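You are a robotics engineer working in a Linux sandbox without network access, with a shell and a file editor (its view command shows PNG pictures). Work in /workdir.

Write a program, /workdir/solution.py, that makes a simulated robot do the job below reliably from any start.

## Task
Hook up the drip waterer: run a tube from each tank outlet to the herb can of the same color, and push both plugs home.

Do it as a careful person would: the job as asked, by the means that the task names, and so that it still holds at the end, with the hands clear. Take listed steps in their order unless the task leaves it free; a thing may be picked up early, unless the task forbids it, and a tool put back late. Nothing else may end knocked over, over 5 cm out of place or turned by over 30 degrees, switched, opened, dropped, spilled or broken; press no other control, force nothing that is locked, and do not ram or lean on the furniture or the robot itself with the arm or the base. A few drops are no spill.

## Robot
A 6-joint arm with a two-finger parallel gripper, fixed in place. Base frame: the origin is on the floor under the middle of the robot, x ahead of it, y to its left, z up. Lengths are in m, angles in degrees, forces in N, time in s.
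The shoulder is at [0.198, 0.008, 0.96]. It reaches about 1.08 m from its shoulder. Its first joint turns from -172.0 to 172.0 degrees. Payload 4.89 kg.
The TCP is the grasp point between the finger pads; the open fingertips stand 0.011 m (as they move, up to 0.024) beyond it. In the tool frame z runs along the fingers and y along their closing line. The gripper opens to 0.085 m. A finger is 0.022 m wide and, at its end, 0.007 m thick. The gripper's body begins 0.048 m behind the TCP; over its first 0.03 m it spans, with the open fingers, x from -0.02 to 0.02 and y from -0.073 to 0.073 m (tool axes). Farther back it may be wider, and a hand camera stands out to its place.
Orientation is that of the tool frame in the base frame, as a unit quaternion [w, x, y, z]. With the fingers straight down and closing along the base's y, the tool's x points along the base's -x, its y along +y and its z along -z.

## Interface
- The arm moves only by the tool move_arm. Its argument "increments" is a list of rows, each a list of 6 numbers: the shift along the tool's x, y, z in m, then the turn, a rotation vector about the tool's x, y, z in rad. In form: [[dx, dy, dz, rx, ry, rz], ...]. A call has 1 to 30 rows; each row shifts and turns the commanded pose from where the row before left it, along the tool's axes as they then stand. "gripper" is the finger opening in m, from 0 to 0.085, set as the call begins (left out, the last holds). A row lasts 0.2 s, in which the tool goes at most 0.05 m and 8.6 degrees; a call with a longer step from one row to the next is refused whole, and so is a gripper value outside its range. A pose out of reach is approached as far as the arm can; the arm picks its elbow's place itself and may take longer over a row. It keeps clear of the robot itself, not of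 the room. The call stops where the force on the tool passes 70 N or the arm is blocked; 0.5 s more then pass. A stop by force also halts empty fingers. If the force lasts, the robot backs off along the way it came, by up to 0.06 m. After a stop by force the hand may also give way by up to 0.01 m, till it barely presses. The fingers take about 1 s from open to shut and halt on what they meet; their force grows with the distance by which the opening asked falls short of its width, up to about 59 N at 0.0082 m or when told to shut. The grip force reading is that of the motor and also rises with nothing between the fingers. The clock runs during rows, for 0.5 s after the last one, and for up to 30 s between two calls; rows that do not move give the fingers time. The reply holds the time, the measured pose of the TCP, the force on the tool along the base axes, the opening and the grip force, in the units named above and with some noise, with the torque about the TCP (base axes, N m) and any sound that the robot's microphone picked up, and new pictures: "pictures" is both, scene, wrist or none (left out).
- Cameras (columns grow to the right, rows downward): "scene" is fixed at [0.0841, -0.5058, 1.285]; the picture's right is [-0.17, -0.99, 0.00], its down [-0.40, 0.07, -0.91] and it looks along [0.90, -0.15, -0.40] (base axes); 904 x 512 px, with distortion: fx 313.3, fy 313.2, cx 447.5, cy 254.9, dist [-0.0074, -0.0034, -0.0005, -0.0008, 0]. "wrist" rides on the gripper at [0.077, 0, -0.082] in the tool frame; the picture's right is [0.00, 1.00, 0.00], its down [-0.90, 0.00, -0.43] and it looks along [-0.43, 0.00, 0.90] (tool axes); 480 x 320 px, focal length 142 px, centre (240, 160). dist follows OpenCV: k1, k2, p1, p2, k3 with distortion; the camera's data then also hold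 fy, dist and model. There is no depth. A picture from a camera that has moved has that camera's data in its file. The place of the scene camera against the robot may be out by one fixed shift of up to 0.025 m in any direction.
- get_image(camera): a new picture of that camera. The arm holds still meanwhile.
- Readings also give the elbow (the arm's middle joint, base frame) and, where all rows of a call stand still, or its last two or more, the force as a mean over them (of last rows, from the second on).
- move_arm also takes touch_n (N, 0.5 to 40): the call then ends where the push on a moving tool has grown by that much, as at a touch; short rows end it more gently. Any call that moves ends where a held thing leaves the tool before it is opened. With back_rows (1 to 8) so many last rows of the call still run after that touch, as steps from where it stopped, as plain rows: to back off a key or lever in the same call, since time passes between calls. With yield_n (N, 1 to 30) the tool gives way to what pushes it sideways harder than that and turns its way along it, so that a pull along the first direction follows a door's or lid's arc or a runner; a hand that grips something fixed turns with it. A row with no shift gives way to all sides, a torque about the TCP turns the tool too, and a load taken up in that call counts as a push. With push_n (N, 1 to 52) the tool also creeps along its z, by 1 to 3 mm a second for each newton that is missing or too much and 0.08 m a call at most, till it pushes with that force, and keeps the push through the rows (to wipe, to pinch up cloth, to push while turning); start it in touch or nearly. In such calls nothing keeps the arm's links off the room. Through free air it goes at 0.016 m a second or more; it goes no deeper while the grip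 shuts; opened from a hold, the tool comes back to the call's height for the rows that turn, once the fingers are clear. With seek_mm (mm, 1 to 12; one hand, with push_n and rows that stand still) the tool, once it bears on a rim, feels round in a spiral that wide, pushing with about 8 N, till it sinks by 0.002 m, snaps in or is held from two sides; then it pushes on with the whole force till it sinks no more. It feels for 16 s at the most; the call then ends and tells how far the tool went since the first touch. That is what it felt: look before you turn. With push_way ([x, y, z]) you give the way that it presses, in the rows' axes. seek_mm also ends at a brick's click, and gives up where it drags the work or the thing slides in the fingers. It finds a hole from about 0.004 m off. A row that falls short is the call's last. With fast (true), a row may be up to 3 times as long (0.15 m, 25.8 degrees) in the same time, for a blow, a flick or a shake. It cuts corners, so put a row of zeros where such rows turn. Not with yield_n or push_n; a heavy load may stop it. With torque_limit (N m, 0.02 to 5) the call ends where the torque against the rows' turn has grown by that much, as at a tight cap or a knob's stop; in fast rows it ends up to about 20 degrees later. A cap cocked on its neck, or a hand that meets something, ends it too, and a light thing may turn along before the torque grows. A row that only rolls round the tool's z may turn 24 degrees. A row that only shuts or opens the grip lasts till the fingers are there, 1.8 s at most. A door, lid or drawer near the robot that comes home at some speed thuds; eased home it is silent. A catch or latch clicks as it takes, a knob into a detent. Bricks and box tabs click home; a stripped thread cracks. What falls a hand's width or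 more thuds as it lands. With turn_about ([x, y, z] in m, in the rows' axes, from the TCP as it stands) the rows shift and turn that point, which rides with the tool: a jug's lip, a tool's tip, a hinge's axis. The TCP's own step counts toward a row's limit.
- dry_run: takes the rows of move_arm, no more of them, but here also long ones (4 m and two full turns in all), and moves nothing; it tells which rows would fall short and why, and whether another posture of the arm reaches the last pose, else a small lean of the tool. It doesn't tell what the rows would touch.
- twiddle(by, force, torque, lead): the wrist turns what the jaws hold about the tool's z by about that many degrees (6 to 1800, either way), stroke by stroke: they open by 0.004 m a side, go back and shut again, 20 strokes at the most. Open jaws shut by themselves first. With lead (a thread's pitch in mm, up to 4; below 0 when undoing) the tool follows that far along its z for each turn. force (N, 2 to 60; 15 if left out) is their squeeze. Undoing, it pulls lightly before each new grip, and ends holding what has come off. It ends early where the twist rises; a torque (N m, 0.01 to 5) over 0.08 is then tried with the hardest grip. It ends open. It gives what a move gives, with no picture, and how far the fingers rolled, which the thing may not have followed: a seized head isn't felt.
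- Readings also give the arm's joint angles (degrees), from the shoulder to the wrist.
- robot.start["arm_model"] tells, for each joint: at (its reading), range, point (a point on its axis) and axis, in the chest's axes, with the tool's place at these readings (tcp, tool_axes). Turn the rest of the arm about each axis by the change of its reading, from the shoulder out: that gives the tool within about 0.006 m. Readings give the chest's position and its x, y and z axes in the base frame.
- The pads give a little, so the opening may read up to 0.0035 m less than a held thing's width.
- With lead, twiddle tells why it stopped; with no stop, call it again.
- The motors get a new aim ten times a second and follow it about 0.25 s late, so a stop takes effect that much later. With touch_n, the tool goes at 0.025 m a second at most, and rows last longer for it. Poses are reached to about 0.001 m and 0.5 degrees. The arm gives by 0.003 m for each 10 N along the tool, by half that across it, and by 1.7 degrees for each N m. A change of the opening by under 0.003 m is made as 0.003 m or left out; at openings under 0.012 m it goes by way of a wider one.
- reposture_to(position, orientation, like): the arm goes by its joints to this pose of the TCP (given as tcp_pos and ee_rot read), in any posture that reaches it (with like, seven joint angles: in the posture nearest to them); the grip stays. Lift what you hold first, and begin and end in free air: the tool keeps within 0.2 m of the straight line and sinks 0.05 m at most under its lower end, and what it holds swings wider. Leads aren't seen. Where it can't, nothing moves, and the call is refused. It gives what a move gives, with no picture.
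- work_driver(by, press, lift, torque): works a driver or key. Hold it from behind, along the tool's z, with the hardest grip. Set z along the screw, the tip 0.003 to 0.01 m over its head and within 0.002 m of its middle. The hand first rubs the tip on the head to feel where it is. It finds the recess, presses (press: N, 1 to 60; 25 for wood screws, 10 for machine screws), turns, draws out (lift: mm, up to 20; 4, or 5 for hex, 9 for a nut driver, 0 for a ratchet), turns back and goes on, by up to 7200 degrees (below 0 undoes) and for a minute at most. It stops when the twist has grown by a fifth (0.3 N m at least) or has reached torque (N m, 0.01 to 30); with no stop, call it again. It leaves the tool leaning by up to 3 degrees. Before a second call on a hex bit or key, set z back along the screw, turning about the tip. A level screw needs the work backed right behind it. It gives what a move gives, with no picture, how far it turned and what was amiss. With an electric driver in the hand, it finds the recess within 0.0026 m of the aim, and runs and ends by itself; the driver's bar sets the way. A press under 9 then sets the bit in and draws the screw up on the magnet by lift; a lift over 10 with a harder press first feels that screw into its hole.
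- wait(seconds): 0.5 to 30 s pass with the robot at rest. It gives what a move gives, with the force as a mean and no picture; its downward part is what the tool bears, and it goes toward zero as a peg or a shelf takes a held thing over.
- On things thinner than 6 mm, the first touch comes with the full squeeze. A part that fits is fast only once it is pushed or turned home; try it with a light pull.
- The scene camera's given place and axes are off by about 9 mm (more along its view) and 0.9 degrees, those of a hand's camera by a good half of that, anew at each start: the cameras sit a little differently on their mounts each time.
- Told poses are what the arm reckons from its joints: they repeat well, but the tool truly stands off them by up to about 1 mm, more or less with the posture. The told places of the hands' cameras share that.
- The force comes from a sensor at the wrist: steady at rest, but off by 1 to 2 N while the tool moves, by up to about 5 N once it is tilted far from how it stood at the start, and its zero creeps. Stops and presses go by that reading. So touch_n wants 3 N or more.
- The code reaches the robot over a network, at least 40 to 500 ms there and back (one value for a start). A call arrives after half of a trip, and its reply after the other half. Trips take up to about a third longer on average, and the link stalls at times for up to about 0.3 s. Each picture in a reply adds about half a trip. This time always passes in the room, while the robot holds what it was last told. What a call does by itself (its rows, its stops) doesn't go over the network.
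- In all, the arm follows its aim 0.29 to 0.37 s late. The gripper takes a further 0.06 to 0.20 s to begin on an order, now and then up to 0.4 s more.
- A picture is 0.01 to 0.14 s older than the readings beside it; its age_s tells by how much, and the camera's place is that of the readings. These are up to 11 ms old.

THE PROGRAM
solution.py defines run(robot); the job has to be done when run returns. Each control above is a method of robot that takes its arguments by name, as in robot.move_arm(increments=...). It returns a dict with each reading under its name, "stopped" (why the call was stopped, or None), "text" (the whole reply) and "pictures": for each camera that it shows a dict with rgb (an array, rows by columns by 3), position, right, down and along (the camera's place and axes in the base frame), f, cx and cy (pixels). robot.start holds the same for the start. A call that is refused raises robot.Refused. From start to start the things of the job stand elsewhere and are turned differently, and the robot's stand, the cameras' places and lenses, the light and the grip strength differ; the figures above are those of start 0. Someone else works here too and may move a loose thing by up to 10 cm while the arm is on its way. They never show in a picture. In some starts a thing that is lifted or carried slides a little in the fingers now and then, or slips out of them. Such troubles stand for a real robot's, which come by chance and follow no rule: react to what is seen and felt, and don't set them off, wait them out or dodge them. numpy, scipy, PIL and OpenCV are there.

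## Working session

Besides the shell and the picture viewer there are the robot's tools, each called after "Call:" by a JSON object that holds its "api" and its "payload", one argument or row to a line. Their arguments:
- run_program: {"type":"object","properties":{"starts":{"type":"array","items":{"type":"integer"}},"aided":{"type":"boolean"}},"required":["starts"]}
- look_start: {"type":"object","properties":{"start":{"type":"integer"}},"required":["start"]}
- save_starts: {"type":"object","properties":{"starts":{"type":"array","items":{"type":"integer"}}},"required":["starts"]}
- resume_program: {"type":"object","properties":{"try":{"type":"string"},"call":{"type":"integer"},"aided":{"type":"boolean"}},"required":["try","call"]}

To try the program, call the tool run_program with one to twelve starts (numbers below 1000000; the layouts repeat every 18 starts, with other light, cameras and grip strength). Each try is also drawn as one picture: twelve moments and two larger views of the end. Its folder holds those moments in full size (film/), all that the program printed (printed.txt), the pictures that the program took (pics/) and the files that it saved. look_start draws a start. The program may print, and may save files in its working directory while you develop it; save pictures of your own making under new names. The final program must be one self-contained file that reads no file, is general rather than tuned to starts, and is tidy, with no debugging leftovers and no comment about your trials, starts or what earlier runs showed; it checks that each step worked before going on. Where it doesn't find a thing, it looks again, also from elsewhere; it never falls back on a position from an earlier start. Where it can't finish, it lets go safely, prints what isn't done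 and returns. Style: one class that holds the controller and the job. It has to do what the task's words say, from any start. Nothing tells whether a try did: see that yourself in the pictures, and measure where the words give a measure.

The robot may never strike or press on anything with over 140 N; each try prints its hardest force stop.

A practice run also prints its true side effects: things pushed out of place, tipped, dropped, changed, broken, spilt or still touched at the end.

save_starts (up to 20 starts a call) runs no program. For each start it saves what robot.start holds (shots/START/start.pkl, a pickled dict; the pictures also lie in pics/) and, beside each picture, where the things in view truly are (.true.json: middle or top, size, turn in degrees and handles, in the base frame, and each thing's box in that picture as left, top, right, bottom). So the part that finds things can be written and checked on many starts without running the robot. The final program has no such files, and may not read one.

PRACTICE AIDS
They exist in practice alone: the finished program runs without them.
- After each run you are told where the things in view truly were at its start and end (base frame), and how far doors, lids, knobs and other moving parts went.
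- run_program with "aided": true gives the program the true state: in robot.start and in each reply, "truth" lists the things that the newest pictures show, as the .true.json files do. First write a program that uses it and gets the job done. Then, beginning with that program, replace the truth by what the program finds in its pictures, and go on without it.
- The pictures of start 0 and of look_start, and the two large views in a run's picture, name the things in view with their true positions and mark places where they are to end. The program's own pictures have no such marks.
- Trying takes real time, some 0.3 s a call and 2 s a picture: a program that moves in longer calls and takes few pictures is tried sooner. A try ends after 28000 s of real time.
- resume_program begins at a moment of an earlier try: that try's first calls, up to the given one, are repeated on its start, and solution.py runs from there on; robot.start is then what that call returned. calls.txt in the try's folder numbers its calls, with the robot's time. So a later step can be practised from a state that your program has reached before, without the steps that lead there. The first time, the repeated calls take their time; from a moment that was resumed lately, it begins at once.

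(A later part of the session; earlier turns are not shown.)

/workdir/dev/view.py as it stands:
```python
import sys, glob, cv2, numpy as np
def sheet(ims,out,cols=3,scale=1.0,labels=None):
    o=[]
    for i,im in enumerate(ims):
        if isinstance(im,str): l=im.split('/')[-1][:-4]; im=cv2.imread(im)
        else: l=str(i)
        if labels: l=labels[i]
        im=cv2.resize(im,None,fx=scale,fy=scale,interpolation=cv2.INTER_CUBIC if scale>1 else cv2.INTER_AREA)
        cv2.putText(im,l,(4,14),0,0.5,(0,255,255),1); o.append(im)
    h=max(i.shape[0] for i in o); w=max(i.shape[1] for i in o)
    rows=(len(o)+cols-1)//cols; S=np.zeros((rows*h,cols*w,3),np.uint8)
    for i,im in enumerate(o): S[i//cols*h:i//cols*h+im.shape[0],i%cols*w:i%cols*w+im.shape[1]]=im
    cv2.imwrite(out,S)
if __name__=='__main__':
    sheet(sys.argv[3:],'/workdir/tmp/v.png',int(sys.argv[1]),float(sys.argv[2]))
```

```bash
cd /workdir && sed -n 1262,1724p solution.py
```

```text
        turn = np.clip(self.pose[TURN] + self.wrap(side * rad(75) - self.pose[TURN]), *self.turn_range(self.pose))
        ahead = min(self.snags_at(self.pose)[snag, AHEAD] - 0.04, -0.075)
        turned = self.changed(self.pose, ahead=ahead, turn=turn, tilt=0, roll=0)
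        low = self.changed(turned, up=0.025, roll=-side * rad(20) * (attempt > 0 and ahead < -0.11))
        self.travel(self.within_reach(turned), self.within_reach(low), step=0.01, gripper=0.008, touch_n=8)

    def to_aisle(self, up=None):
        """Brings the hand out to the aisle, free of any tube that is in its way, and then to this height."""
        attempt = 0
        while not self.back_out(AISLE - 0.015):
            if attempt == 10:
                raise RuntimeError("a tube is caught on the hand")
            self.unhook(attempt)
            attempt += 1
        back = self.changed(self.pose, ahead=min(self.pose[AHEAD], AISLE))
        self.travel(back, self.changed(back, up=up or back[HEIGHT]))

    def hover_over(self, pose, opening):
        """Comes in from the aisle to a little over this pose; gives the view from there, or None if it is stopped."""
        over = self.changed(pose, up=pose[HEIGHT] + HOVER)
        gate = self.within_reach(self.changed(over, ahead=min(over[AHEAD], AISLE)))
        if self.travel(self.changed(gate, up=max(self.pose[HEIGHT], gate[HEIGHT])), gripper=opening)["stopped"]:
            return None
        reply = self.travel(gate, over, rest=3, pictures="wrist")
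        if reply["stopped"]:
            return None
        view = self.develop(self.view_after(reply))
        self.weigh([view])
        return view

    def lower_to(self, pose, short=0.0025):
        """Lowers the hand till it gets there or touches something; tells whether it came near enough."""
        self.travel(self.changed(pose, up=pose[HEIGHT] + 0.018))
        self.travel(pose, step=0.005, touch_n=7, rest=1)
        return self.pose[HEIGHT] < pose[HEIGHT] + short

    def let_go(self, opening):
        self.set_fingers(opening)
        self.travel(self.changed(self.pose, up=self.pose[HEIGHT] + HOVER), step=0.015)

    def holds_plug(self):
        return 0.012 < self.gap < 0.017

    def raise_plug(self):
        """Lifts the plug in the fingers off the table and out from the arcs; if it is held back, sets it down again."""
        low = self.pose
        reply = self.travel(self.changed(low, up=RAIL_HEIGHT + 0.004), step=0.006, touch_n=9, rest=1)
        if self.holds_plug() and not reply["stopped"] and (not self.depth_in_arcs(self.pose) or self.back_out(-0.11)):
            return True
        self.travel(self.changed(low, up=self.pose[HEIGHT]))
        self.lower_to(low)
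        return False

    def take_plug(self, grip):
        """Picks the plug up, if it still lies where it was seen."""
        plug, pose = grip.plug, grip.pose
        view = self.hover_over(pose, grip.opening)
        seen = self.find_plugs([view]) if view else []
        if any(np.linalg.norm(other.at - plug.at) < 0.009 + plug.up - PLUG_RADIUS for other in seen):
            if self.lower_to(pose, 0.006):
                self.set_fingers(0.0)
                if self.holds_plug() and self.raise_plug():
                    return True
            self.let_go(grip.opening)
        self.setbacks.append(plug.at)
        return False

    def take_tube(self, hold):
        """Closes the fingers on a tube, if it still lies where it was seen."""
        view = self.hover_over(hold.pose, hold.opening)
        stretch = hold.at + self.footprint(0, hold.pose[TURN], 0, 0.006, (-0.006, 0.006))
        if view and self.sample(view, self.spot(*stretch.T, hold.pose[HEIGHT] - 0.004)[None], view.dark).max() > 0.4:
            if self.lower_to(hold.pose, 0.004):
                self.set_fingers(0.0)
                if 0.002 < self.gap < 0.0075:
                    return True
            self.let_go(hold.opening)
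        self.setbacks.append(hold.at)
        return False

    def carry_to(self, socket):
        """Brings the plug in the hand before the socket, over the loose tubes and round the ones that are hooked up."""
        home = self.socket_pose(socket, self.pose[TILT])
        before = self.changed(home, ahead=home[AHEAD] - STANDOFF)
        crowded = self.under_arcs(self.pose[RIGHT], home[RIGHT])
        back = self.changed(self.pose, ahead=min(self.pose[AHEAD], AISLE + 0.015 if crowded else -0.06))
        if socket < SOCKETS:
            high = 0.085 if abs(home[RIGHT] - back[RIGHT]) > 0.04 else back[HEIGHT]
            way = [back, self.changed(back, up=high), self.changed(home, ahead=back[AHEAD], up=high),
                   self.changed(home, ahead=back[AHEAD], up=back[HEIGHT])]
        else:
            can = next(self.seat(can) for can, outlet in self.outlet_of.items() if outlet == socket)
            right = can[RIGHT] + np.clip(back[RIGHT] - can[RIGHT], -0.07, 0.07)
            way = [back, self.changed(home, ahead=-0.11, right=right, up=0.12, roll=0),
                   self.changed(home, ahead=-0.06, right=right, up=0.19, roll=0),
                   self.changed(home, ahead=0.03, up=0.195), self.changed(before, up=0.18)]
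        reply = self.travel(*map(self.within_reach, way), before, step=0.025, rest=1)
        return not reply["stopped"] and self.holds_plug()

    def line_up(self, socket):
        """Looks how the plug sits in the fingers; gives the pose in which it would be home, or None."""
        home = self.socket_pose(socket, self.pose[TILT])
        if home is None:
            return None
        before = self.changed(home, ahead=home[AHEAD] - STANDOFF)
        view = self.view_after(self.travel(before, rest=2, pictures="wrist"))
        seen = self.measure_plug(view, before[:3], rad(np.arange(-40, 41, 2)))
        if not self.holds_plug() or seen.score < 0.55:
            return None
        if abs(seen.pitch) < rad(7) and abs(seen.offset) < 0.003:
            return home
        along = np.clip(seen.offset, -0.002, 0.002) * seen.way[AHEAD]
        shift = np.array([along, 0, (seen.offset - along * seen.way[AHEAD]) / seen.way[HEIGHT]])
        pos, axes = self.tool_at(home)
        in_hand = (self.spot(*(home[:3] + shift)) - pos) @ axes
        home = self.socket_pose(socket, home[TILT] - seen.pitch * (abs(seen.pitch) > rad(5)))
        if home is None or not rad(-5) < home[TILT] < rad(50):
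            return None
        pos, axes = self.tool_at(home)
        home[:3] += self.seat(socket) - self.local(pos + axes @ in_hand)
        return home if self.clearance(self.changed(home, ahead=home[AHEAD] - 0.002), 0.015, socket) > 0 else None

    def push_in(self, socket, idle, hardest):
        """Pushes ahead, a little harder each time, till the plug snaps in or the fingers near the face; then eases off.

        Tells whether it snapped.
        """
        snaps = self.snaps
        for _ in range(12):
            load = self.load_since(idle)
            depth = self.true_pose()[AHEAD] - self.seat(socket)[AHEAD]
            if self.snaps > snaps or -load[AHEAD] > hardest or depth > 0.0035:
                break
            if self.nudge([0.004, *np.clip(load[1:] * GIVE, -0.002, 0.002)], rows=2, rest=2)["stopped"]:
                break
        self.ease(idle)
        return self.snaps > snaps

    def resists_tug(self, idle):
        """Whether the plug in the hand sticks in the hole when it is drawn back a little."""
        self.nudge([-0.003, 0, 0], rows=2, rest=2)
        resists = self.load_since(idle)[AHEAD] > 3
        self.nudge([0.003, 0, 0], rows=2, rest=2)
        return resists

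    def press_home(self, socket, home, retry):
        """Feels for the hole with the plug in the hand and pushes it in; tells whether it snapped.

        A plug that sticks halfway is left in the hole for a moment, to be gripped anew and straight.
        """
        if self.travel(self.changed(home, ahead=home[AHEAD] - 0.015), step=0.005, rest=2, touch_n=7)["stopped"]:
            return False
        idle, snaps = self.force, self.snaps
        ahead = self.axes.T @ self.heading(self.frame[3])
        reply = self.run_rows([STILL] * 10, push_n=10, push_way=ahead.tolist(), seek_mm=6)
        self.ease(idle, keep=8)
        if self.snaps > snaps or self.push_in(socket, idle, 42):
            return True
        deep = self.holds_plug() and self.pose[AHEAD] > home[AHEAD] - 0.0055
        if not deep or not (retry or "sank" in (reply["stopped"] or "") or self.resists_tug(idle)):
            return False
        self.set_fingers(0.022)
        straight = self.socket_pose(socket, home[TILT])
        self.travel(self.changed(straight, ahead=straight[AHEAD] - 0.006), step=0.004, rest=1)
        self.set_fingers(0.0)
        return self.snaps > snaps or (self.holds_plug() and self.push_in(socket, idle, 52))

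    def pull_out(self, way):
        """Draws the hand straight back from a socket; tells whether the plug came along, and opens if it did not."""
        pops = self.pops
        reply = self.nudge([-way, 0, 0], rows=round(way / 0.0025), rest=2)
        if reply["stopped"] or not self.holds_plug():
            self.let_go(0.028)
            return False
        self.pops = pops
        return True

    def insert(self, socket):
        """Gets the plug in the hand home, in up to three tries; tells whether it is fast there."""
        for retry in range(3):
            home = self.line_up(socket)
            if home is None:
                return False
            if self.press_home(socket, home, retry):
                return True
            if not self.pull_out(STANDOFF):
                if not self.take_seated_plug(socket, 0.004):
                    return False
                if self.push_in(socket, self.force, 52) or not self.pull_out(STANDOFF):
                    return True
        return False

    def plug_in(self, grip):
        """Takes a plug off the table and pushes it home. If that fails it is laid back on the table."""
        if not self.take_plug(grip):
            return False
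        if self.carry_to(grip.socket) and self.insert(grip.socket):
            self.filled.add(grip.socket)
            self.let_go(0.025)
            return True
        self.lay_down(grip.pose)
        return False

    def lay_down(self, pose):
        """Takes what is left in the hand away from the waterer and lays it on the table."""
        if 0.1 < self.pose[HEIGHT] < 0.195:
            self.travel(self.changed(self.pose, up=0.195))
        if self.shut and self.gap > 0.002:
            back = self.changed(self.pose, ahead=min(self.pose[AHEAD], -0.06 if self.pose[HEIGHT] < 0.1 else -0.11))
            pose = self.changed(pose, up=PLUG_RADIUS + 0.001, tilt=self.pose[TILT])
            over = self.changed(pose, up=RAIL_HEIGHT + 0.004)
            self.travel(back, self.within_reach(self.changed(over, ahead=min(over[AHEAD], back[AHEAD]))), over)
            self.lower_to(pose)
            self.let_go(0.026)

    def take_seated_plug(self, socket, out=0.0):
        """Closes the fingers on the plug in a socket, which stands out by this much; tells whether they hold it."""
        poses = (self.socket_pose(socket, tilt) for tilt in rad([18, 24, 30, 35]))
        home = next((pose for pose in poses if pose is not None), None)
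        if home is None:
            return False
        self.to_aisle(home[HEIGHT] + HOVER)
        pose = self.changed(home, ahead=home[AHEAD] - out)
        if self.hover_over(pose, 0.028) and self.lower_to(pose):
            self.set_fingers(0.0)
            if self.holds_plug():
                self.run_rows([STILL] * 2)
                return True
        self.let_go(0.028)
        return False

    def press_again(self, socket, out):
        """Pushes on a plug that may have come loose in its socket; tells whether it snapped in anew."""
        if not self.take_seated_plug(socket, np.clip(out, 0.002, 0.008)):
            return False
        snapped = self.push_in(socket, self.force, 45)
        self.let_go(0.025)
        return snapped

    def unplug(self, socket):
        """Pulls the plug out of a socket; tells whether it is in the hand."""
        if not self.take_seated_plug(socket) or not self.pull_out(0.035):
            return False
        self.filled.discard(socket)
        self.last_can = None
        if socket < SOCKETS:
            self.back_out(-0.11)
        else:
            self.travel(self.changed(self.pose, up=self.pose[HEIGHT] + HOVER), step=0.01, touch_n=7)
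        return True

    def draw_aside(self, scene, plug, side):
        """Moves a plug that the fingers can't get at to a free place, by its tube.

        Where the tube's two legs cross, the upper one is lifted over the other.
        """
        crossed = plug.over_partner != 0 and plug.partner is not scene.seated
        if crossed and (plug.over_partner < 0) != (self.in_vain % 3 == 2):
            plug = plug.partner
        hold = self.plan_hold(scene, plug, 0.075 if crossed else 0.015)
        if hold.risk > 14:
            return False
        swing = self.plan_swing(scene, hold, side)
        if not self.take_tube(hold):
            return False
        way = np.array(swing.way)
        way[:, HEIGHT] += 0.65 * hold.behind * crossed
        if self.clearance(np.r_[plug.at, plug.up, plug.turn, 0, 0], 0.02) < 0.004:
            way[:2, HEIGHT] = self.pose[HEIGHT] + 0.004
        self.travel(*way, step=0.006, touch_n=7)
        self.lower_to(self.changed(self.pose, up=PLUG_RADIUS + 0.001))
        self.let_go(hold.opening)
        return True

    def lift_off(self, scene, hold):
        """Lifts a tube by its bend till both legs hang clear of the tube beneath, and lays it down away from that."""
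        landing = self.plan_landing(scene, hold)
        if landing.cost > 12 or not self.take_tube(hold):
            return False
        low, touch = self.pose, landing.touch
        forward = np.clip(-0.14 - low[AHEAD], 0, 0.09) * self.unit(low[TURN])
        up = [np.r_[low[:2] + share * forward, height, low[TURN], lean * touch[TILT], 0]
              for share, height, lean in ((0.2, 0.07, 0.6), (0.6, 0.14, 1), (1, 0.19, 1), (1, 0.28, 1))]
        across = self.unit(low[TURN] + np.pi / 2)
        free_leg = np.sign((hold.plug.partner.course[round(hold.behind / STRIDE) - 8, :2] - hold.at) @ across)
        along, aside = self.unit(touch[TURN]), free_leg * self.unit(touch[TURN] + np.pi / 2)
        down = [np.r_[touch[:2] - back * along + side * aside, height, touch[TURN], lean * touch[TILT], 0]
                for back, side, height, lean in ((0, 0.02, 0.27, 1), (0, 0.02, 0.205, 1), (0.005, -0.025, 0.18, 1),
                                                 (0.03, -0.025, 0.13, 0.9), (0.07, -0.02, 0.08, 0.6),
                                                 (0.10, -0.02, 0.035, 0.27), (0.115, -0.02, 0.025, 0))]
        if not self.travel(*map(self.within_reach, up + down[:1]), step=0.012, rest=6)["stopped"]:
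            if not self.travel(*map(self.within_reach, down[1:]), step=0.012)["stopped"]:
                self.lower_to(self.changed(self.pose, up=0.011))
        self.let_go(hold.opening)
        self.travel(self.changed(self.pose, tilt=0))
        return True

    def pull_free(self, tubes, flipped=False, behind=0.0):
        """Pulls the tube in the hand up and back till it hangs free, and lays it down clear of these tubes."""
        start = self.changed(self.pose, tilt=0, roll=0)
        for sway in (0, 0.05, -0.05):
            way = [self.changed(start, ahead=ahead, right=np.clip(start[RIGHT] + sway, -0.25, 0.25), up=up)
                   for ahead, up in ((-0.17, 0.11), (-0.21, 0.25), (-0.23, 0.47)) if up > self.pose[HEIGHT] - 0.03]
            stopped = self.travel(*map(self.within_reach, way), step=0.008, touch_n=4)["stopped"]
            if self.gap < 0.002:
                return
            if not stopped:
                top, *down = self.plan_lane(tubes, flipped, behind)
                abreast = self.within_reach(self.changed(top, ahead=self.pose[AHEAD], up=self.pose[HEIGHT]))
                if not self.travel(abreast, top, step=0.015, rest=10)["stopped"]:
                    self.travel(*down, step=0.012)
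                break
            self.travel(self.changed(self.pose, up=self.pose[HEIGHT] - 0.04))
        else:
            self.travel(self.changed(self.pose, ahead=-0.13, up=0.06))
        self.lower_to(self.changed(self.pose, up=PLUG_RADIUS + 0.001))
        self.let_go(0.026)

    # The job

    def free_side(self, right):
        """The side of this place on which the row of cans is still to be filled."""
        done = [self.seat(socket)[RIGHT] for socket in self.filled if socket < SOCKETS]
        return 1 if right > np.mean(done or [0]) else -1

    def start_tube(self, scene):
        """Takes one step toward getting the next tube's first plug into a can's socket."""
        astray = [plug for plug in scene.loose if plug.partner is None or plug.course[:, HEIGHT].max() > 0.03]
        starts = self.plan_starts(scene)
        if starts and not astray and self.in_vain % 5 == 4:
            astray = min(starts, key=lambda start: start.wish).plug.tube.ends
        pull = self.plan_pull(scene, astray)
        if pull.risk < 8 + self.in_vain and self.in_vain % 5 != 3:
            if self.take_tube(pull) if pull.behind else self.take_plug(pull):
                others = [tube for tube in scene.tubes if all(tube is not plug.tube for plug in astray)]
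                self.pull_free(others, pull.flipped, pull.behind)
            return
        if not starts:
            return
        best, wished = starts[0], min(starts, key=lambda start: start.wish + 0.1 * min(start.grip.risk, 10))
        if best.grip.risk > 4 + self.in_vain or best.cost > wished.wish + 3 + self.in_vain:
            self.draw_aside(scene, wished.plug, 0)
            return
        self.strangers = best.plug.odds
        self.plug_in(best.grip)

    def finish_tube(self, scene, can):
        """Takes one step toward getting the other plug of this can's tube into its tank outlet."""
        own, plug = scene.seated.tube, scene.seated.partner
        self.strangers = [(other, 0.6 * odds) for other, odds in scene.seated.odds]
        singles = [other for other in scene.loose if other.partner is None]
        if plug is None and len(singles) == 1 and len(scene.loose) == 2 * SOCKETS - len(self.filled):
            plug = singles[0]
            plug.doubt = 0.0
        if (plug is None and self.in_vain > 0) or self.in_vain > 8:
            if self.unplug(can):
                self.pull_free([tube for tube in scene.tubes if len(tube.ends) == 2 and tube is not own])
            return
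        if plug is None:
            return
        lift = self.plan_lift(scene)
        if lift.risk < 9 and self.in_vain < 5 and self.lift_off(scene, lift):
            return
        if lift.risk < 9 and self.in_vain < 3:
            return
        grip = self.plan_grip(scene, plug, self.outlet_of[can])
        if grip.risk > 4 + 0.5 * self.in_vain or plug.doubt > 0.2 + 0.1 * self.in_vain:
            self.draw_aside(scene, plug, self.free_side(self.seat(can)[RIGHT]))
        elif self.plug_in(grip):
            self.last_can, self.strangers = can, []

    def still_on_table(self, plug):
        """Whether the tube from a plug in a can's socket still has its bend on the table and ends in a loose plug."""
        middle = plug.course[round(0.14 / STRIDE):round(0.24 / STRIDE)]
        return plug.partner is not None and middle[:, HEIGHT].max() < 0.02 and middle[:, AHEAD].min() < -0.14

    def look_at_seats(self):
        """By how much each plug that should be home stands out of its socket; infinite where none is seen."""
        self.to_aisle(0.23)
        fits = {socket: [] for socket in self.filled}
        for right in (-0.17, -0.085, 0, 0.085, 0.17)[::1 if self.pose[RIGHT] < 0 else -1]:
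            pose = self.within_reach(np.array([0.02, right, 0.23, 0, rad(12), 0]))
            abreast = self.changed(pose, ahead=min(self.pose[AHEAD], pose[AHEAD]))
            view = self.view_after(self.travel(abreast, pose, rest=2, gripper=0.085, pictures="wrist"))
            for socket in fits:
                if abs(self.seat(socket)[RIGHT] - right) < 0.12:
                    fits[socket].append(self.measure_plug(view, self.seat(socket), [0.0]))
        self.to_aisle()
        out = {}
        for socket, seen in fits.items():
            best = max(fit.score for fit in seen)
            readings = [-fit.offset / fit.way[AHEAD] for fit in seen if fit.score > best - 0.06]
            out[socket] = np.mean(readings) if best > 0.5 else np.inf
        return out

    def check_seats(self):
        """Makes sure that the plugs are home, also any that was heard to come loose; tells whether all was well."""
        out = self.look_at_seats()
        unexplained, self.pops, fine = self.pops, 0, not self.pops
        for socket in sorted(out, key=out.get, reverse=True)[:3]:
            if out[socket] == np.inf:
                self.filled.discard(socket)
                self.last_can, unexplained, fine = None, unexplained - 1, False
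            elif (unexplained > 0 or out[socket] > 0.0045) and self.press_again(socket, out[socket]):
                unexplained, fine = unexplained - 1, False
        return fine and not self.pops

    def take_step(self):
        """Looks at the table and does the next thing: ends the tube that is begun, mends a wrong one, or begins one."""
        for can, outlet in self.outlet_of.items():
            if can in self.filled and outlet not in self.filled:
                return self.finish_tube(self.look_over_table(can), can)
        stray = [outlet for can, outlet in self.outlet_of.items() if outlet in self.filled and can not in self.filled]
        scene = self.look_over_table(self.last_can)
        if scene.seated and self.still_on_table(scene.seated):
            stray.append(self.outlet_of[self.last_can])
        if not stray:
            self.start_tube(self.read_table(scene.views, None) if scene.seated and scene.seated.partner else scene)
        elif self.unplug(stray[0]):
            self.pull_free([tube for tube in scene.tubes if len(tube.ends) == 2])

    def hook_up_all(self):
        """Tells whether all tubes are hooked up and their plugs were seen to be home."""
        for _ in range(80):
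            before = set(self.filled)
            if len(self.filled) < 2 * SOCKETS and not self.pops:
                self.take_step()
            elif self.check_seats() and len(self.filled) == 2 * SOCKETS:
                return True
            self.in_vain = self.in_vain + 1 if self.filled == before else 0
            if self.in_vain > 14:
                break
        return False

    def withdraw(self):
        """Lays down what is still in the hand and takes the hand clear of the waterer."""
        try:
            self.lay_down(self.changed(self.pose, ahead=AISLE, roll=0))
            self.to_aisle(0.23)
        except (self.robot.Refused, RuntimeError) as trouble:
            print("The hand is not clear:", trouble)

    def work(self):
        done = False
        try:
            done = self.survey() and self.hook_up_all()
        except Exception as trouble:
            print("Stopped:", trouble)
        if self.pose is not None:
            self.withdraw()
        missing = [can + 1 for can in range(SOCKETS) if can not in self.hooked_up()]
        if done:
            print("All tubes are hooked up.")
        elif self.frame is None:
            print("Not done: the waterer was not found, so no tube is hooked up.")
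        elif missing:
            print(f"Not done: cans {missing}, counted from the left, are not hooked up.")
        else:
            print("Not done: a plug may not be home.")


def run(robot):
    DripWatererJob(robot).work()
```

```bash
cd /workdir && P=runs/047_start1037/pics; python3 dev/view.py 4 0.85 $(for n in 653 658 683 694 698 715 723 730 752 763 772 783 791 802 807 835 846 850 871 875 882 903 907 914 932 936 944 980 984 998 1004 1010; do echo $P/${n}_wrist.png; done); cat dev/resume.sh; sed -n 1,60p dev/replay.py
```

```text
#!/bin/bash
# dev/resume.sh rundir call [max_calls]: solution.py goes on from the checkpoint of that run
cd /workdir && cat dev/parts/*.py dev/tail_dev.py > solution.py && cat >> solution.py <<EOT

def run(robot):
    L = Logged(robot)
    job = DripWatererJob.__new__(DripWatererJob)
    job.robot = L
    job.__dict__.update(pickle.load(open('/workdir/$1/state_%03d.pkl' % $2, 'rb')))
    job.first_call = $2; job.max_calls = ${3:-700}
    job.note(robot.start)
    try:
        job.work()
    except Exception:
        job.say(traceback.format_exc().replace("\n", " | ")); print(traceback.format_exc()[-300:])
    finally:
        pickle.dump(L.log, open('log.pkl', 'wb')); pickle.dump((job.mount, job.frame), open('cal.pkl', 'wb'))
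EOT
python3 -m py_compile solution.py
# replays logged runs against a build; reports the first call that differs
import sys, pickle, importlib.util, numpy as np, os, builtins
spec=importlib.util.spec_from_file_location('sol',sys.argv[1]); sol=importlib.util.module_from_spec(spec); spec.loader.exec_module(sol)
class Differs(BaseException): pass
class R:
    Refused=KeyError
    def __init__(s,log): s.L=log; s.i=0; s.start=log[0][2]; s.worst=0
    def __getattr__(s,name):
        if name=='log': raise AttributeError
        def call(**kw):
            s.i+=1
            if s.i>=len(s.L): raise Differs('beyond the log')
            n,k,r=s.L[s.i]
            if n!=name or set(k)!=set(kw): raise Differs(f'{n} {sorted(k)} vs {name} {sorted(kw)}')
            for a in k:
                if isinstance(k[a],str):
                    if k[a]!=kw[a]: raise Differs(a)
                elif np.shape(k[a])!=np.shape(kw[a]) or (e:=np.abs(np.array(k[a])-kw[a]).max())>4e-4: raise Differs(a)
                else: s.worst=max(s.worst,e)
            return r
        return call
for d in sys.argv[2:]:
    r=R(pickle.load(open(d+'/log.pkl','rb')))
    try: sol.run(r); print(d,'same',r.i,len(r.L)-1,r.worst,flush=True)
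    except Differs as e: print(d,'DIFFERS at',r.i,'of',len(r.L)-1,e,r.worst,flush=True)
```

View /workdir/tmp/v.png

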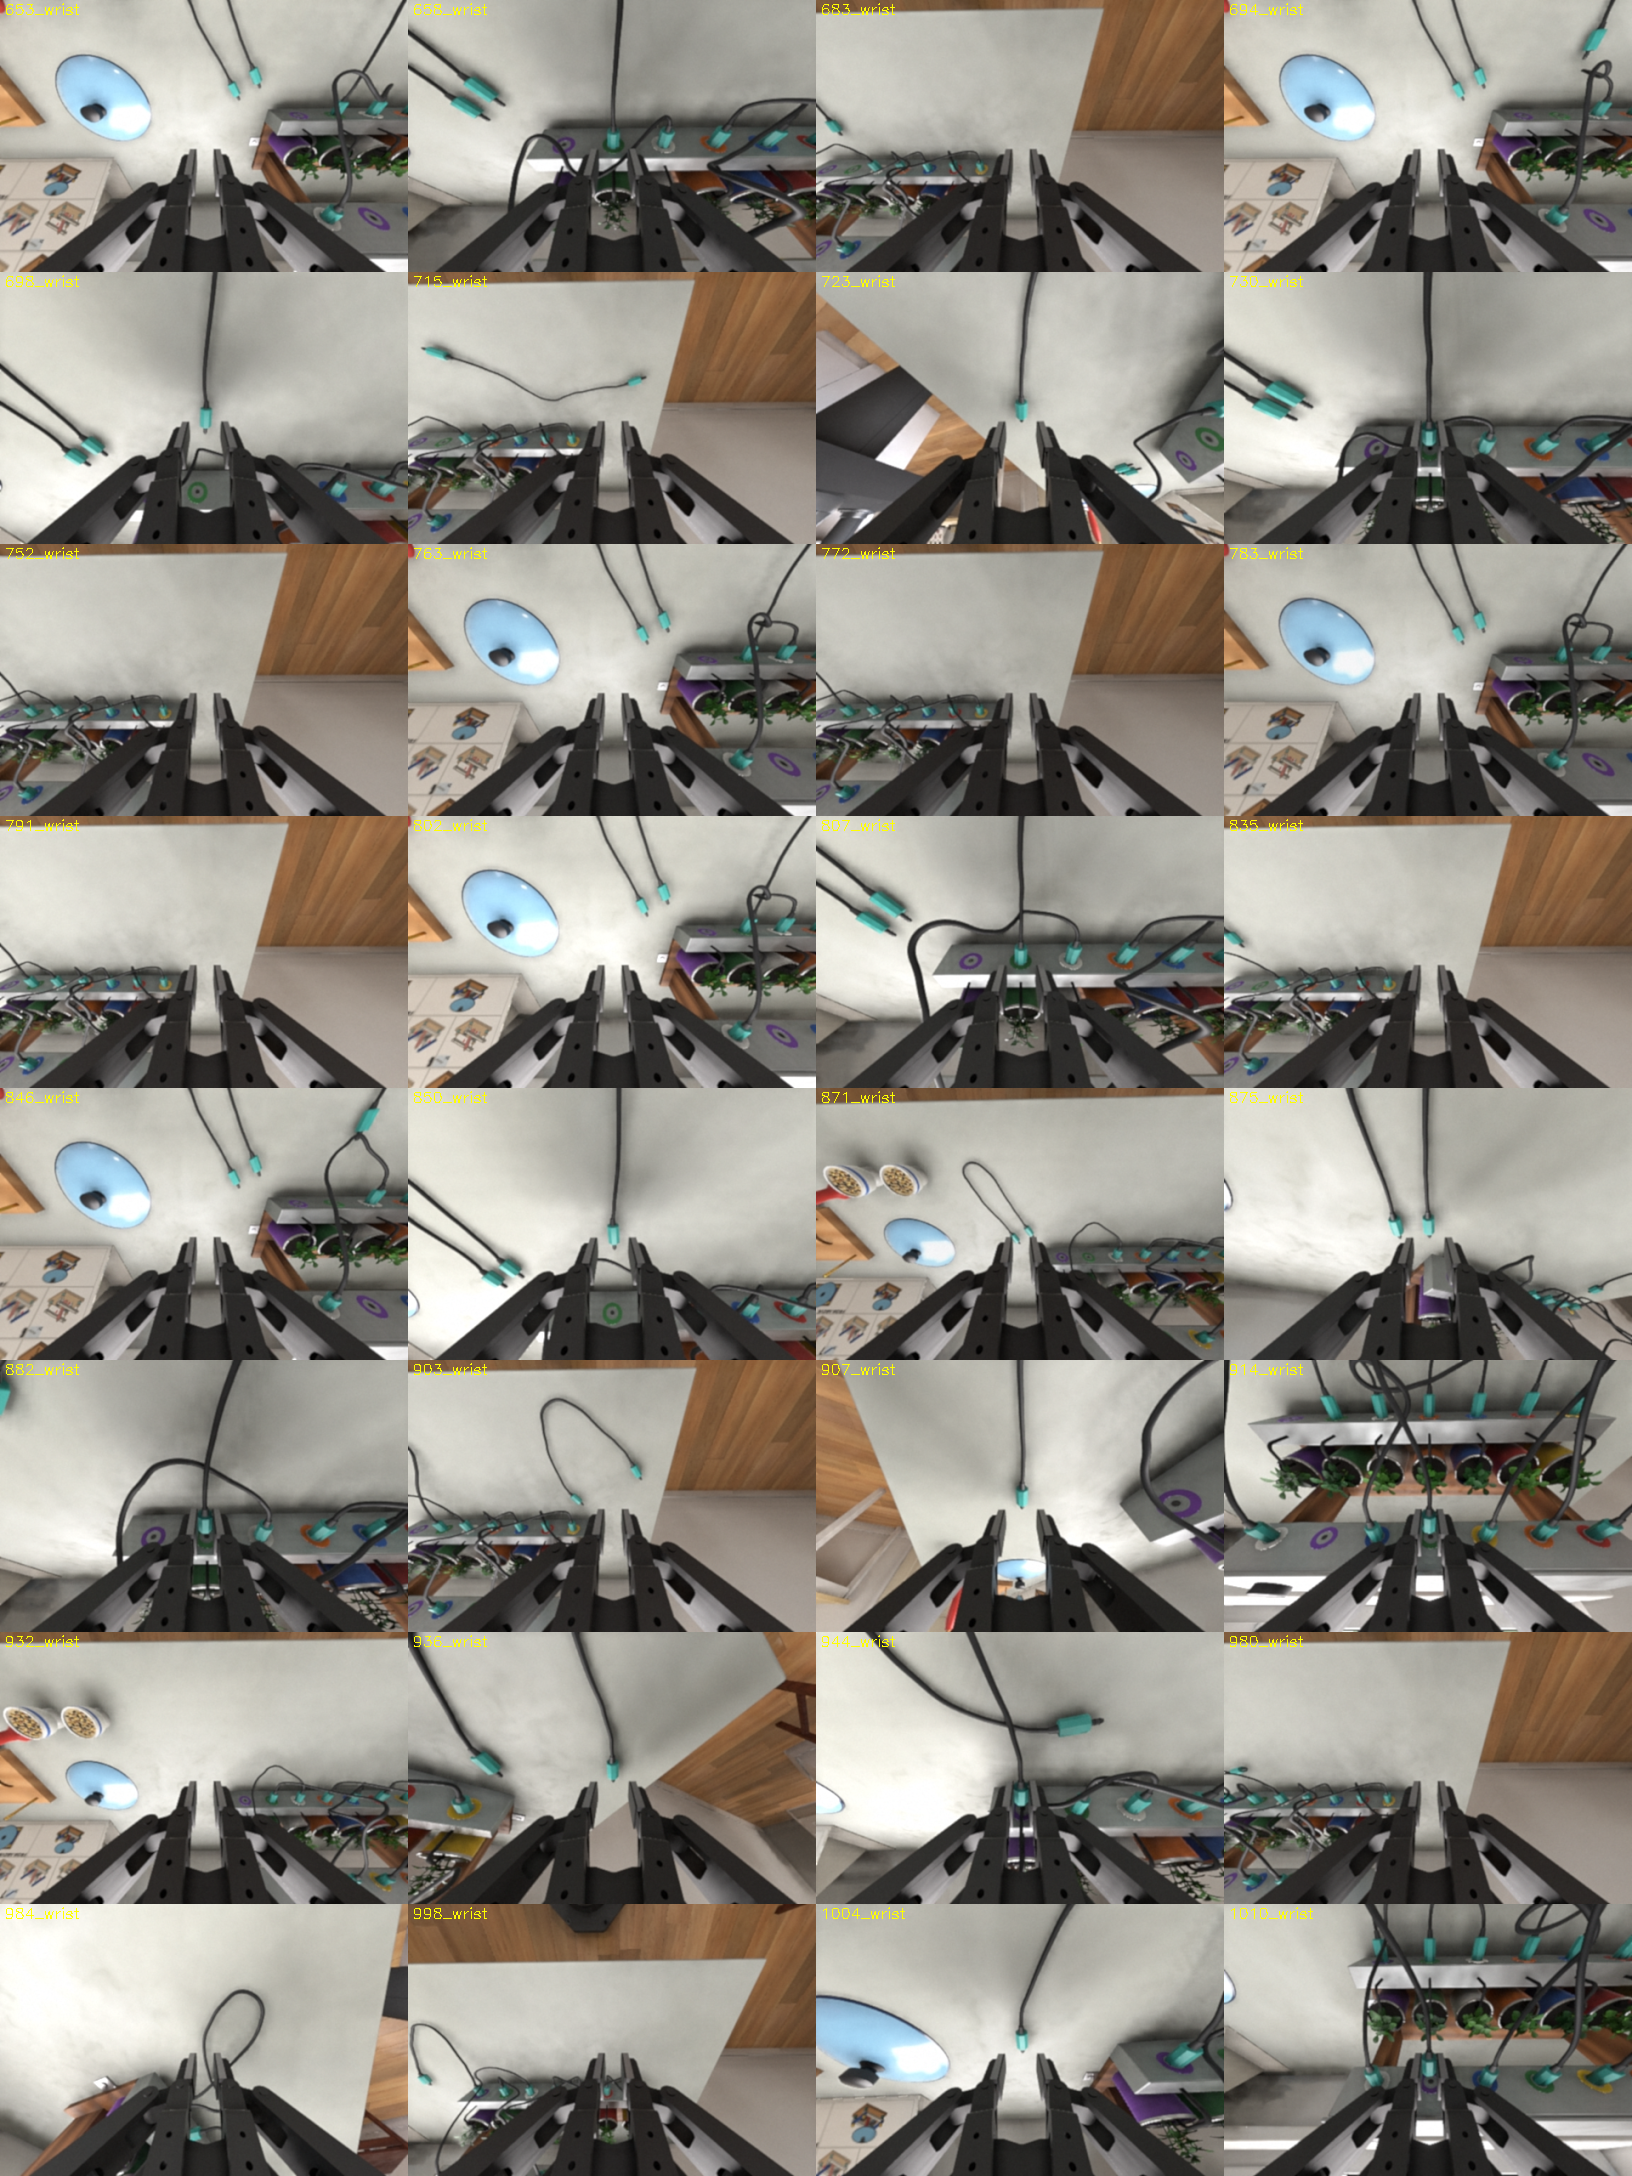

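```bash
cd /workdir && P=runs/047_start1037/pics; ls $P | grep png | sort -V | awk -F_ '$1>540 && $1<660' | tr '\n' ' '; python3 dev/view.py 4 1.0 $(for n in 607 608 609 610 611 612 613 614 679 680 681 682 748 749 750 751; do echo $P/${n}_wrist.png; done); cp tmp/v.png tmp/v1.png; python3 dev/view.py 1 1.3 runs/047_start1037/film/09_1731s.png runs/047_start1037/film/10_2261s.png; cp tmp/v.png tmp/v2.png; sed -n 20,72p solution.py; sed -n 620,650p solution.py; sed -n 800,880p solution.py
```

```text
543_wrist.png 549_wrist.png 567_wrist.png 568_wrist.png 569_wrist.png 570_wrist.png 571_wrist.png 575_wrist.png 582_wrist.png 599_wrist.png 600_wrist.png 601_wrist.png 602_wrist.png 603_wrist.png 607_wrist.png 608_wrist.png 609_wrist.png 610_wrist.png 611_wrist.png 612_wrist.png 613_wrist.png 614_wrist.png 618_wrist.png 619_wrist.png 620_wrist.png 621_wrist.png 622_wrist.png 627_wrist.png 628_wrist.png 629_wrist.png 630_wrist.png 631_wrist.png 632_wrist.png 633_wrist.png 634_wrist.png 638_wrist.png 639_wrist.png 640_wrist.png 641_wrist.png 642_wrist.png 646_wrist.png 647_wrist.png 648_wrist.png 649_wrist.png 650_wrist.png 651_wrist.png 652_wrist.png 653_wrist.png 658_wrist.png AHEAD, RIGHT, HEIGHT, TURN, TILT, ROLL = range(6)

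# The waterer. Sockets 0 to 6 are those of the cans, 7 to 13 those of the tank, each row from left to right.
SOCKETS = 7
PITCH = 0.064
RAIL_HEIGHT, RAIL_HALF = 0.034, 0.232
TANK_RISE, TANK_SETBACK = 0.124, 0.100
BODY = [((0, -RAIL_HALF, 0), (0.1, RAIL_HALF, 0.056)), ((0.012, -0.225, 0), (0.1, 0.225, 0.125)),
        ((TANK_SETBACK, -0.24, 0), (0.22, 0.24, 0.2))]
RING_OUTER, RING_INNER, RING_HOLE = 0.0143, 0.0078, 0.003

# The tubes and their plugs.
TUBE_LENGTH, TUBE_RADIUS = 0.345, 0.0025
PLUG_RADIUS = 0.0075
PLUG_HALF, PLUG_NOSE, PLUG_BODY = 0.022, 0.0113, (-0.0142, 0.0108)

# The mast on the robot's platform (x, y), and how far from it the elbow and the wrist have to stay.
MAST = np.array([-0.107, -0.163])
ELBOW_ROOM, WRIST_ROOM = 0.1, 0.135

# The hand and its ways.
FINGER_HALF, FINGER_THICKNESS, FINGER_REACH = 0.011, 0.007, 0.0235
HOVER, STANDOFF = 0.035, 0.02
AISLE = -0.15
GIVE = 0.0003

# The tubes that are hooked up stand out from the waterer as arcs, which can catch on a knuckle or behind a finger.
ARC_FRONT, ARC_TOP = -0.125, 0.18
SNAGS = np.array([[0, -0.055, -0.078], [0, 0.055, -0.078], [0, 0, 0.015]])

# The table and the map of its top. Its true height is measured; the usual one only aims the first look.
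USUAL_HEIGHT = 0.75
CELL = 0.0015
MAP_FROM, MAP_TO = np.array([-0.39, -0.51]), np.array([0.16, 0.51])
WORK_HALF = 0.45
LEVEL_STEP = 0.003
LEVELS = TUBE_RADIUS + LEVEL_STEP * np.arange(22)

# Where the hand stops for pictures: (ahead, right, up, turn to the left, tilt) for the rings, and without the turn for
# the table. Angles are in degrees here.
RING_STOPS = [(-0.10, 0.0, 0.154, 0, 30), (-0.07, -0.14, 0.124, -25, 20), (-0.03, -0.13, 0.204, 15, 0),
              (-0.01, -0.10, 0.194, -10, 35), (-0.01, 0.10, 0.194, 10, 35), (-0.03, 0.13, 0.204, -15, 0),
              (-0.07, 0.14, 0.124, 25, 20), (-0.07, -0.07, 0.085, 0, 8), (-0.07, 0.07, 0.085, 0, 8)]
TABLE_STOPS = [(-0.14, -0.29, 0.15, 8), (-0.18, -0.145, 0.15, 2), (-0.14, 0, 0.15, 8), (-0.18, 0.145, 0.15, 2),
               (-0.14, 0.29, 0.15, 8)]
CLOSER_STOPS = [(0.0, -0.36, 0.15, 8), (-0.20, -0.35, 0.13, 0), (-0.15, -0.21, 0.11, 14), (-0.15, -0.07, 0.11, 14),
                (-0.15, 0.07, 0.11, 14), (-0.15, 0.21, 0.11, 14), (-0.20, 0.35, 0.13, 0), (0.0, 0.36, 0.15, 8)]

# Tracing tubes: the length of a step, and the cost of leaving a plug without a partner.
STRIDE = 0.004
ALONE = 35


        return total / weight

    def measure_table(self, views):
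        """Where the table's top ends before the waterer and to its sides."""
        ahead, right = self.map_grid()
        top = self.blend(views, lambda view: view.rgb.min(-1), lambda view: view.open, 0.0)
        top = ndimage.grey_closing(top, size=27)

        def extent(profile, ticks, inside):
            inside = np.searchsorted(ticks, inside)
            zones, _ = ndimage.label(profile >= 0.6 * profile[inside])
            return ticks[zones == zones[inside]][[0, -1]]

        front, _ = extent(np.median(top[:, np.abs(right[0]) < RAIL_HALF], 1), ahead[:, 0], AISLE)
        sides = extent(np.median(top[(ahead[:, 0] >= front) & (ahead[:, 0] < -0.04)], 0), right[0], 0)
        return Rec(front=front, left=max(sides[0], -WORK_HALF), right=min(sides[1], WORK_HALF))

    def plug_fit(self, teal, dark, places, turns):
        """How well a plug fits at each place and heading: a teal body, with a dark tip before and a tube behind it."""
        along, across = self.unit(turns), self.unit(turns + np.pi / 2)

        def mean(layer, lengthwise, sideways):
            return np.mean([self.read(layer, places[:, None] + u * along + v * across)
                            for u in lengthwise for v in sideways], 0)

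        body = mean(teal, (-0.009, -0.003, 0.003, 0.009), (-0.005, 0, 0.005))
        collar, tube = mean(dark, (-0.016, -0.019), (-0.002, 0.002)), mean(dark, (-0.024, -0.029, -0.034, -0.039), (0,))
        tip, past_tip = mean(dark, (0.018,), (0,)), mean(dark, (0.028, 0.033), (0,))
        wider, longer = mean(teal, (-0.006, 0.006), (-0.012, 0.012)), mean(teal, (-0.017, 0.019), (-0.004, 0.004))
        return body + 0.35 * collar + 0.3 * tube + 0.15 * tip - 0.1 * past_tip - 0.15 * wider - 0.3 * longer


    def same_place(self, plug, other):
        return np.linalg.norm(plug.at - other.at) < 0.005 and abs(self.wrap(plug.turn - other.turn)) < rad(10)

    def join_plugs(self, views, plugs, routes):
        """Gives each plug its partner, its tube's course, the doubt about that and the odds against other partners."""
        ways = self.pair_up(len(plugs), routes)
        total, pairs = ways[0]
        for i, plug in enumerate(plugs):
            plug.odds = [(other, min([cost - total for cost, way in ways if (min(i, j), max(i, j)) in way] + [25]))
                         for j, other in enumerate(plugs) if j != i]
        for i, j in pairs:
            doubt = max([np.exp((total - cost) / 6) for cost, way in ways if (i, j) not in way] + [0])
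            course = self.measure_heights(views, routes[i, j][1])
            for one, other, way in ((i, j, course), (j, i, course[::-1])):
                plugs[one].partner, plugs[one].course, plugs[one].doubt = plugs[other], way, doubt
        return [[plugs[i], plugs[j]] for i, j in pairs] + [[plug] for plug in plugs if plug.partner is None]

    def tube_with(self, ends):
        """The tube with these plugs, as one line from tip to tip. Notes for each plug whether its leg lies on top."""
        axes = [[[*(end.at + u * self.unit(end.turn)), end.up] for u in np.arange(0.02, -0.02, -STRIDE)]
                for end in ends]
        tube = Rec(ends=ends, line=np.concatenate([axes[0], ends[0].course] + [axis[::-1] for axis in axes[1:]]))
        for end, line in zip(ends, (tube.line, tube.line[::-1])):
            end.tube = tube
            end.over_partner = sum(self.crossings(line[:42], line[::-1][:42])) if end.partner else 0.0
        return tube

    def read_table(self, views, can):
        """The loose plugs and their tubes. The plug in the given can's socket, if any, takes part too."""
        self.weigh(views)
        self.table = self.table or self.measure_table(views)
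        loose = self.find_plugs(views)
        seated = None if can is None else Rec(at=self.seat(can)[:2], turn=0.0, up=RAIL_HEIGHT)
        plugs = [seated] + loose if seated else loose
        chart = np.stack([self.blend(views, lambda view: np.minimum(2.5 * (1 - view.dark) ** 2, 2.5 - 2 * view.teal),
                                     lambda view: view.lit, up, unseen=0.7) for up in LEVELS], -1)
        routes, stubs = self.trace_tubes(chart, plugs)
        for (i, j), (cost, course) in routes.items():
            if plugs[i] is seated:
                cost += sum(odds for other, odds in self.strangers if self.same_place(other, plugs[j]))
            else:
                cost += 25 * max(np.linalg.norm(plugs[i].at - plugs[j].at) - 0.05, 0)
            routes[i, j] = cost, course
        for plug, stub in zip(plugs, stubs):
            plug.partner, plug.course, plug.doubt = None, stub, 1.0
        tubes = [self.tube_with(ends) for ends in self.join_plugs(views, plugs, routes)]
        for tube in tubes:
            tube.lies_under = [other for other in tubes if other is not tube
                               for rise in self.crossings(tube.line, other.line) if rise < 0.0015]
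        dark = self.blend(views, lambda view: view.dark, lambda view: view.lit, TUBE_RADIUS + 0.001)
        return Rec(loose=loose, seated=seated, tubes=tubes, dark=dark, views=views)

    def sweep(self, stops):
        """Pictures of the table from these stops (ahead, right, up, tilt), beginning on the hand's side."""
        self.to_aisle(0.15)
        views = []
        for ahead, right, up, tilt in stops[::1 if self.pose[RIGHT] < 0 else -1]:
            pose = self.within_reach(np.array([ahead, right, up, 0, rad(tilt), 0]))
            if pose[AHEAD] < AISLE + 0.02 or abs(pose[RIGHT]) > RAIL_HALF + 0.085:
                way = [self.changed(end, ahead=AISLE) for end in (self.pose, pose) if end[AHEAD] > AISLE + 0.02]
                reply = self.travel(*way, pose, step=0.04, rest=2, gripper=0.016, pictures="wrist")
                views.append(self.develop(self.view_after(reply)))
        self.to_aisle()
        return views

    def look_over_table(self, can=None):
        """Reads the table top; where a plug or its partner is missing, it looks again from elsewhere."""
        left, right = ([(0.06, side * 0.335, 0.17, 0)] if side in self.flanks else [] for side in (-1, 1))
        views = []
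        for again in range(2 if self.puzzled else 4):
            views = views + self.sweep(CLOSER_STOPS) if again % 2 else self.sweep(left + TABLE_STOPS + right)
            scene = self.read_table(views, can)
            self.puzzled = sum(plug.partner is not None for plug in scene.loose) < 2 * SOCKETS - len(self.filled)
            if not self.puzzled:
                break
        self.flanks = {np.sign(plug.at[RIGHT]) for plug in scene.loose
                       if plug.at[AHEAD] > -0.03 and abs(plug.at[RIGHT]) > RAIL_HALF}
        return scene

    def measure_plug(self, view, middle, pitches):
```

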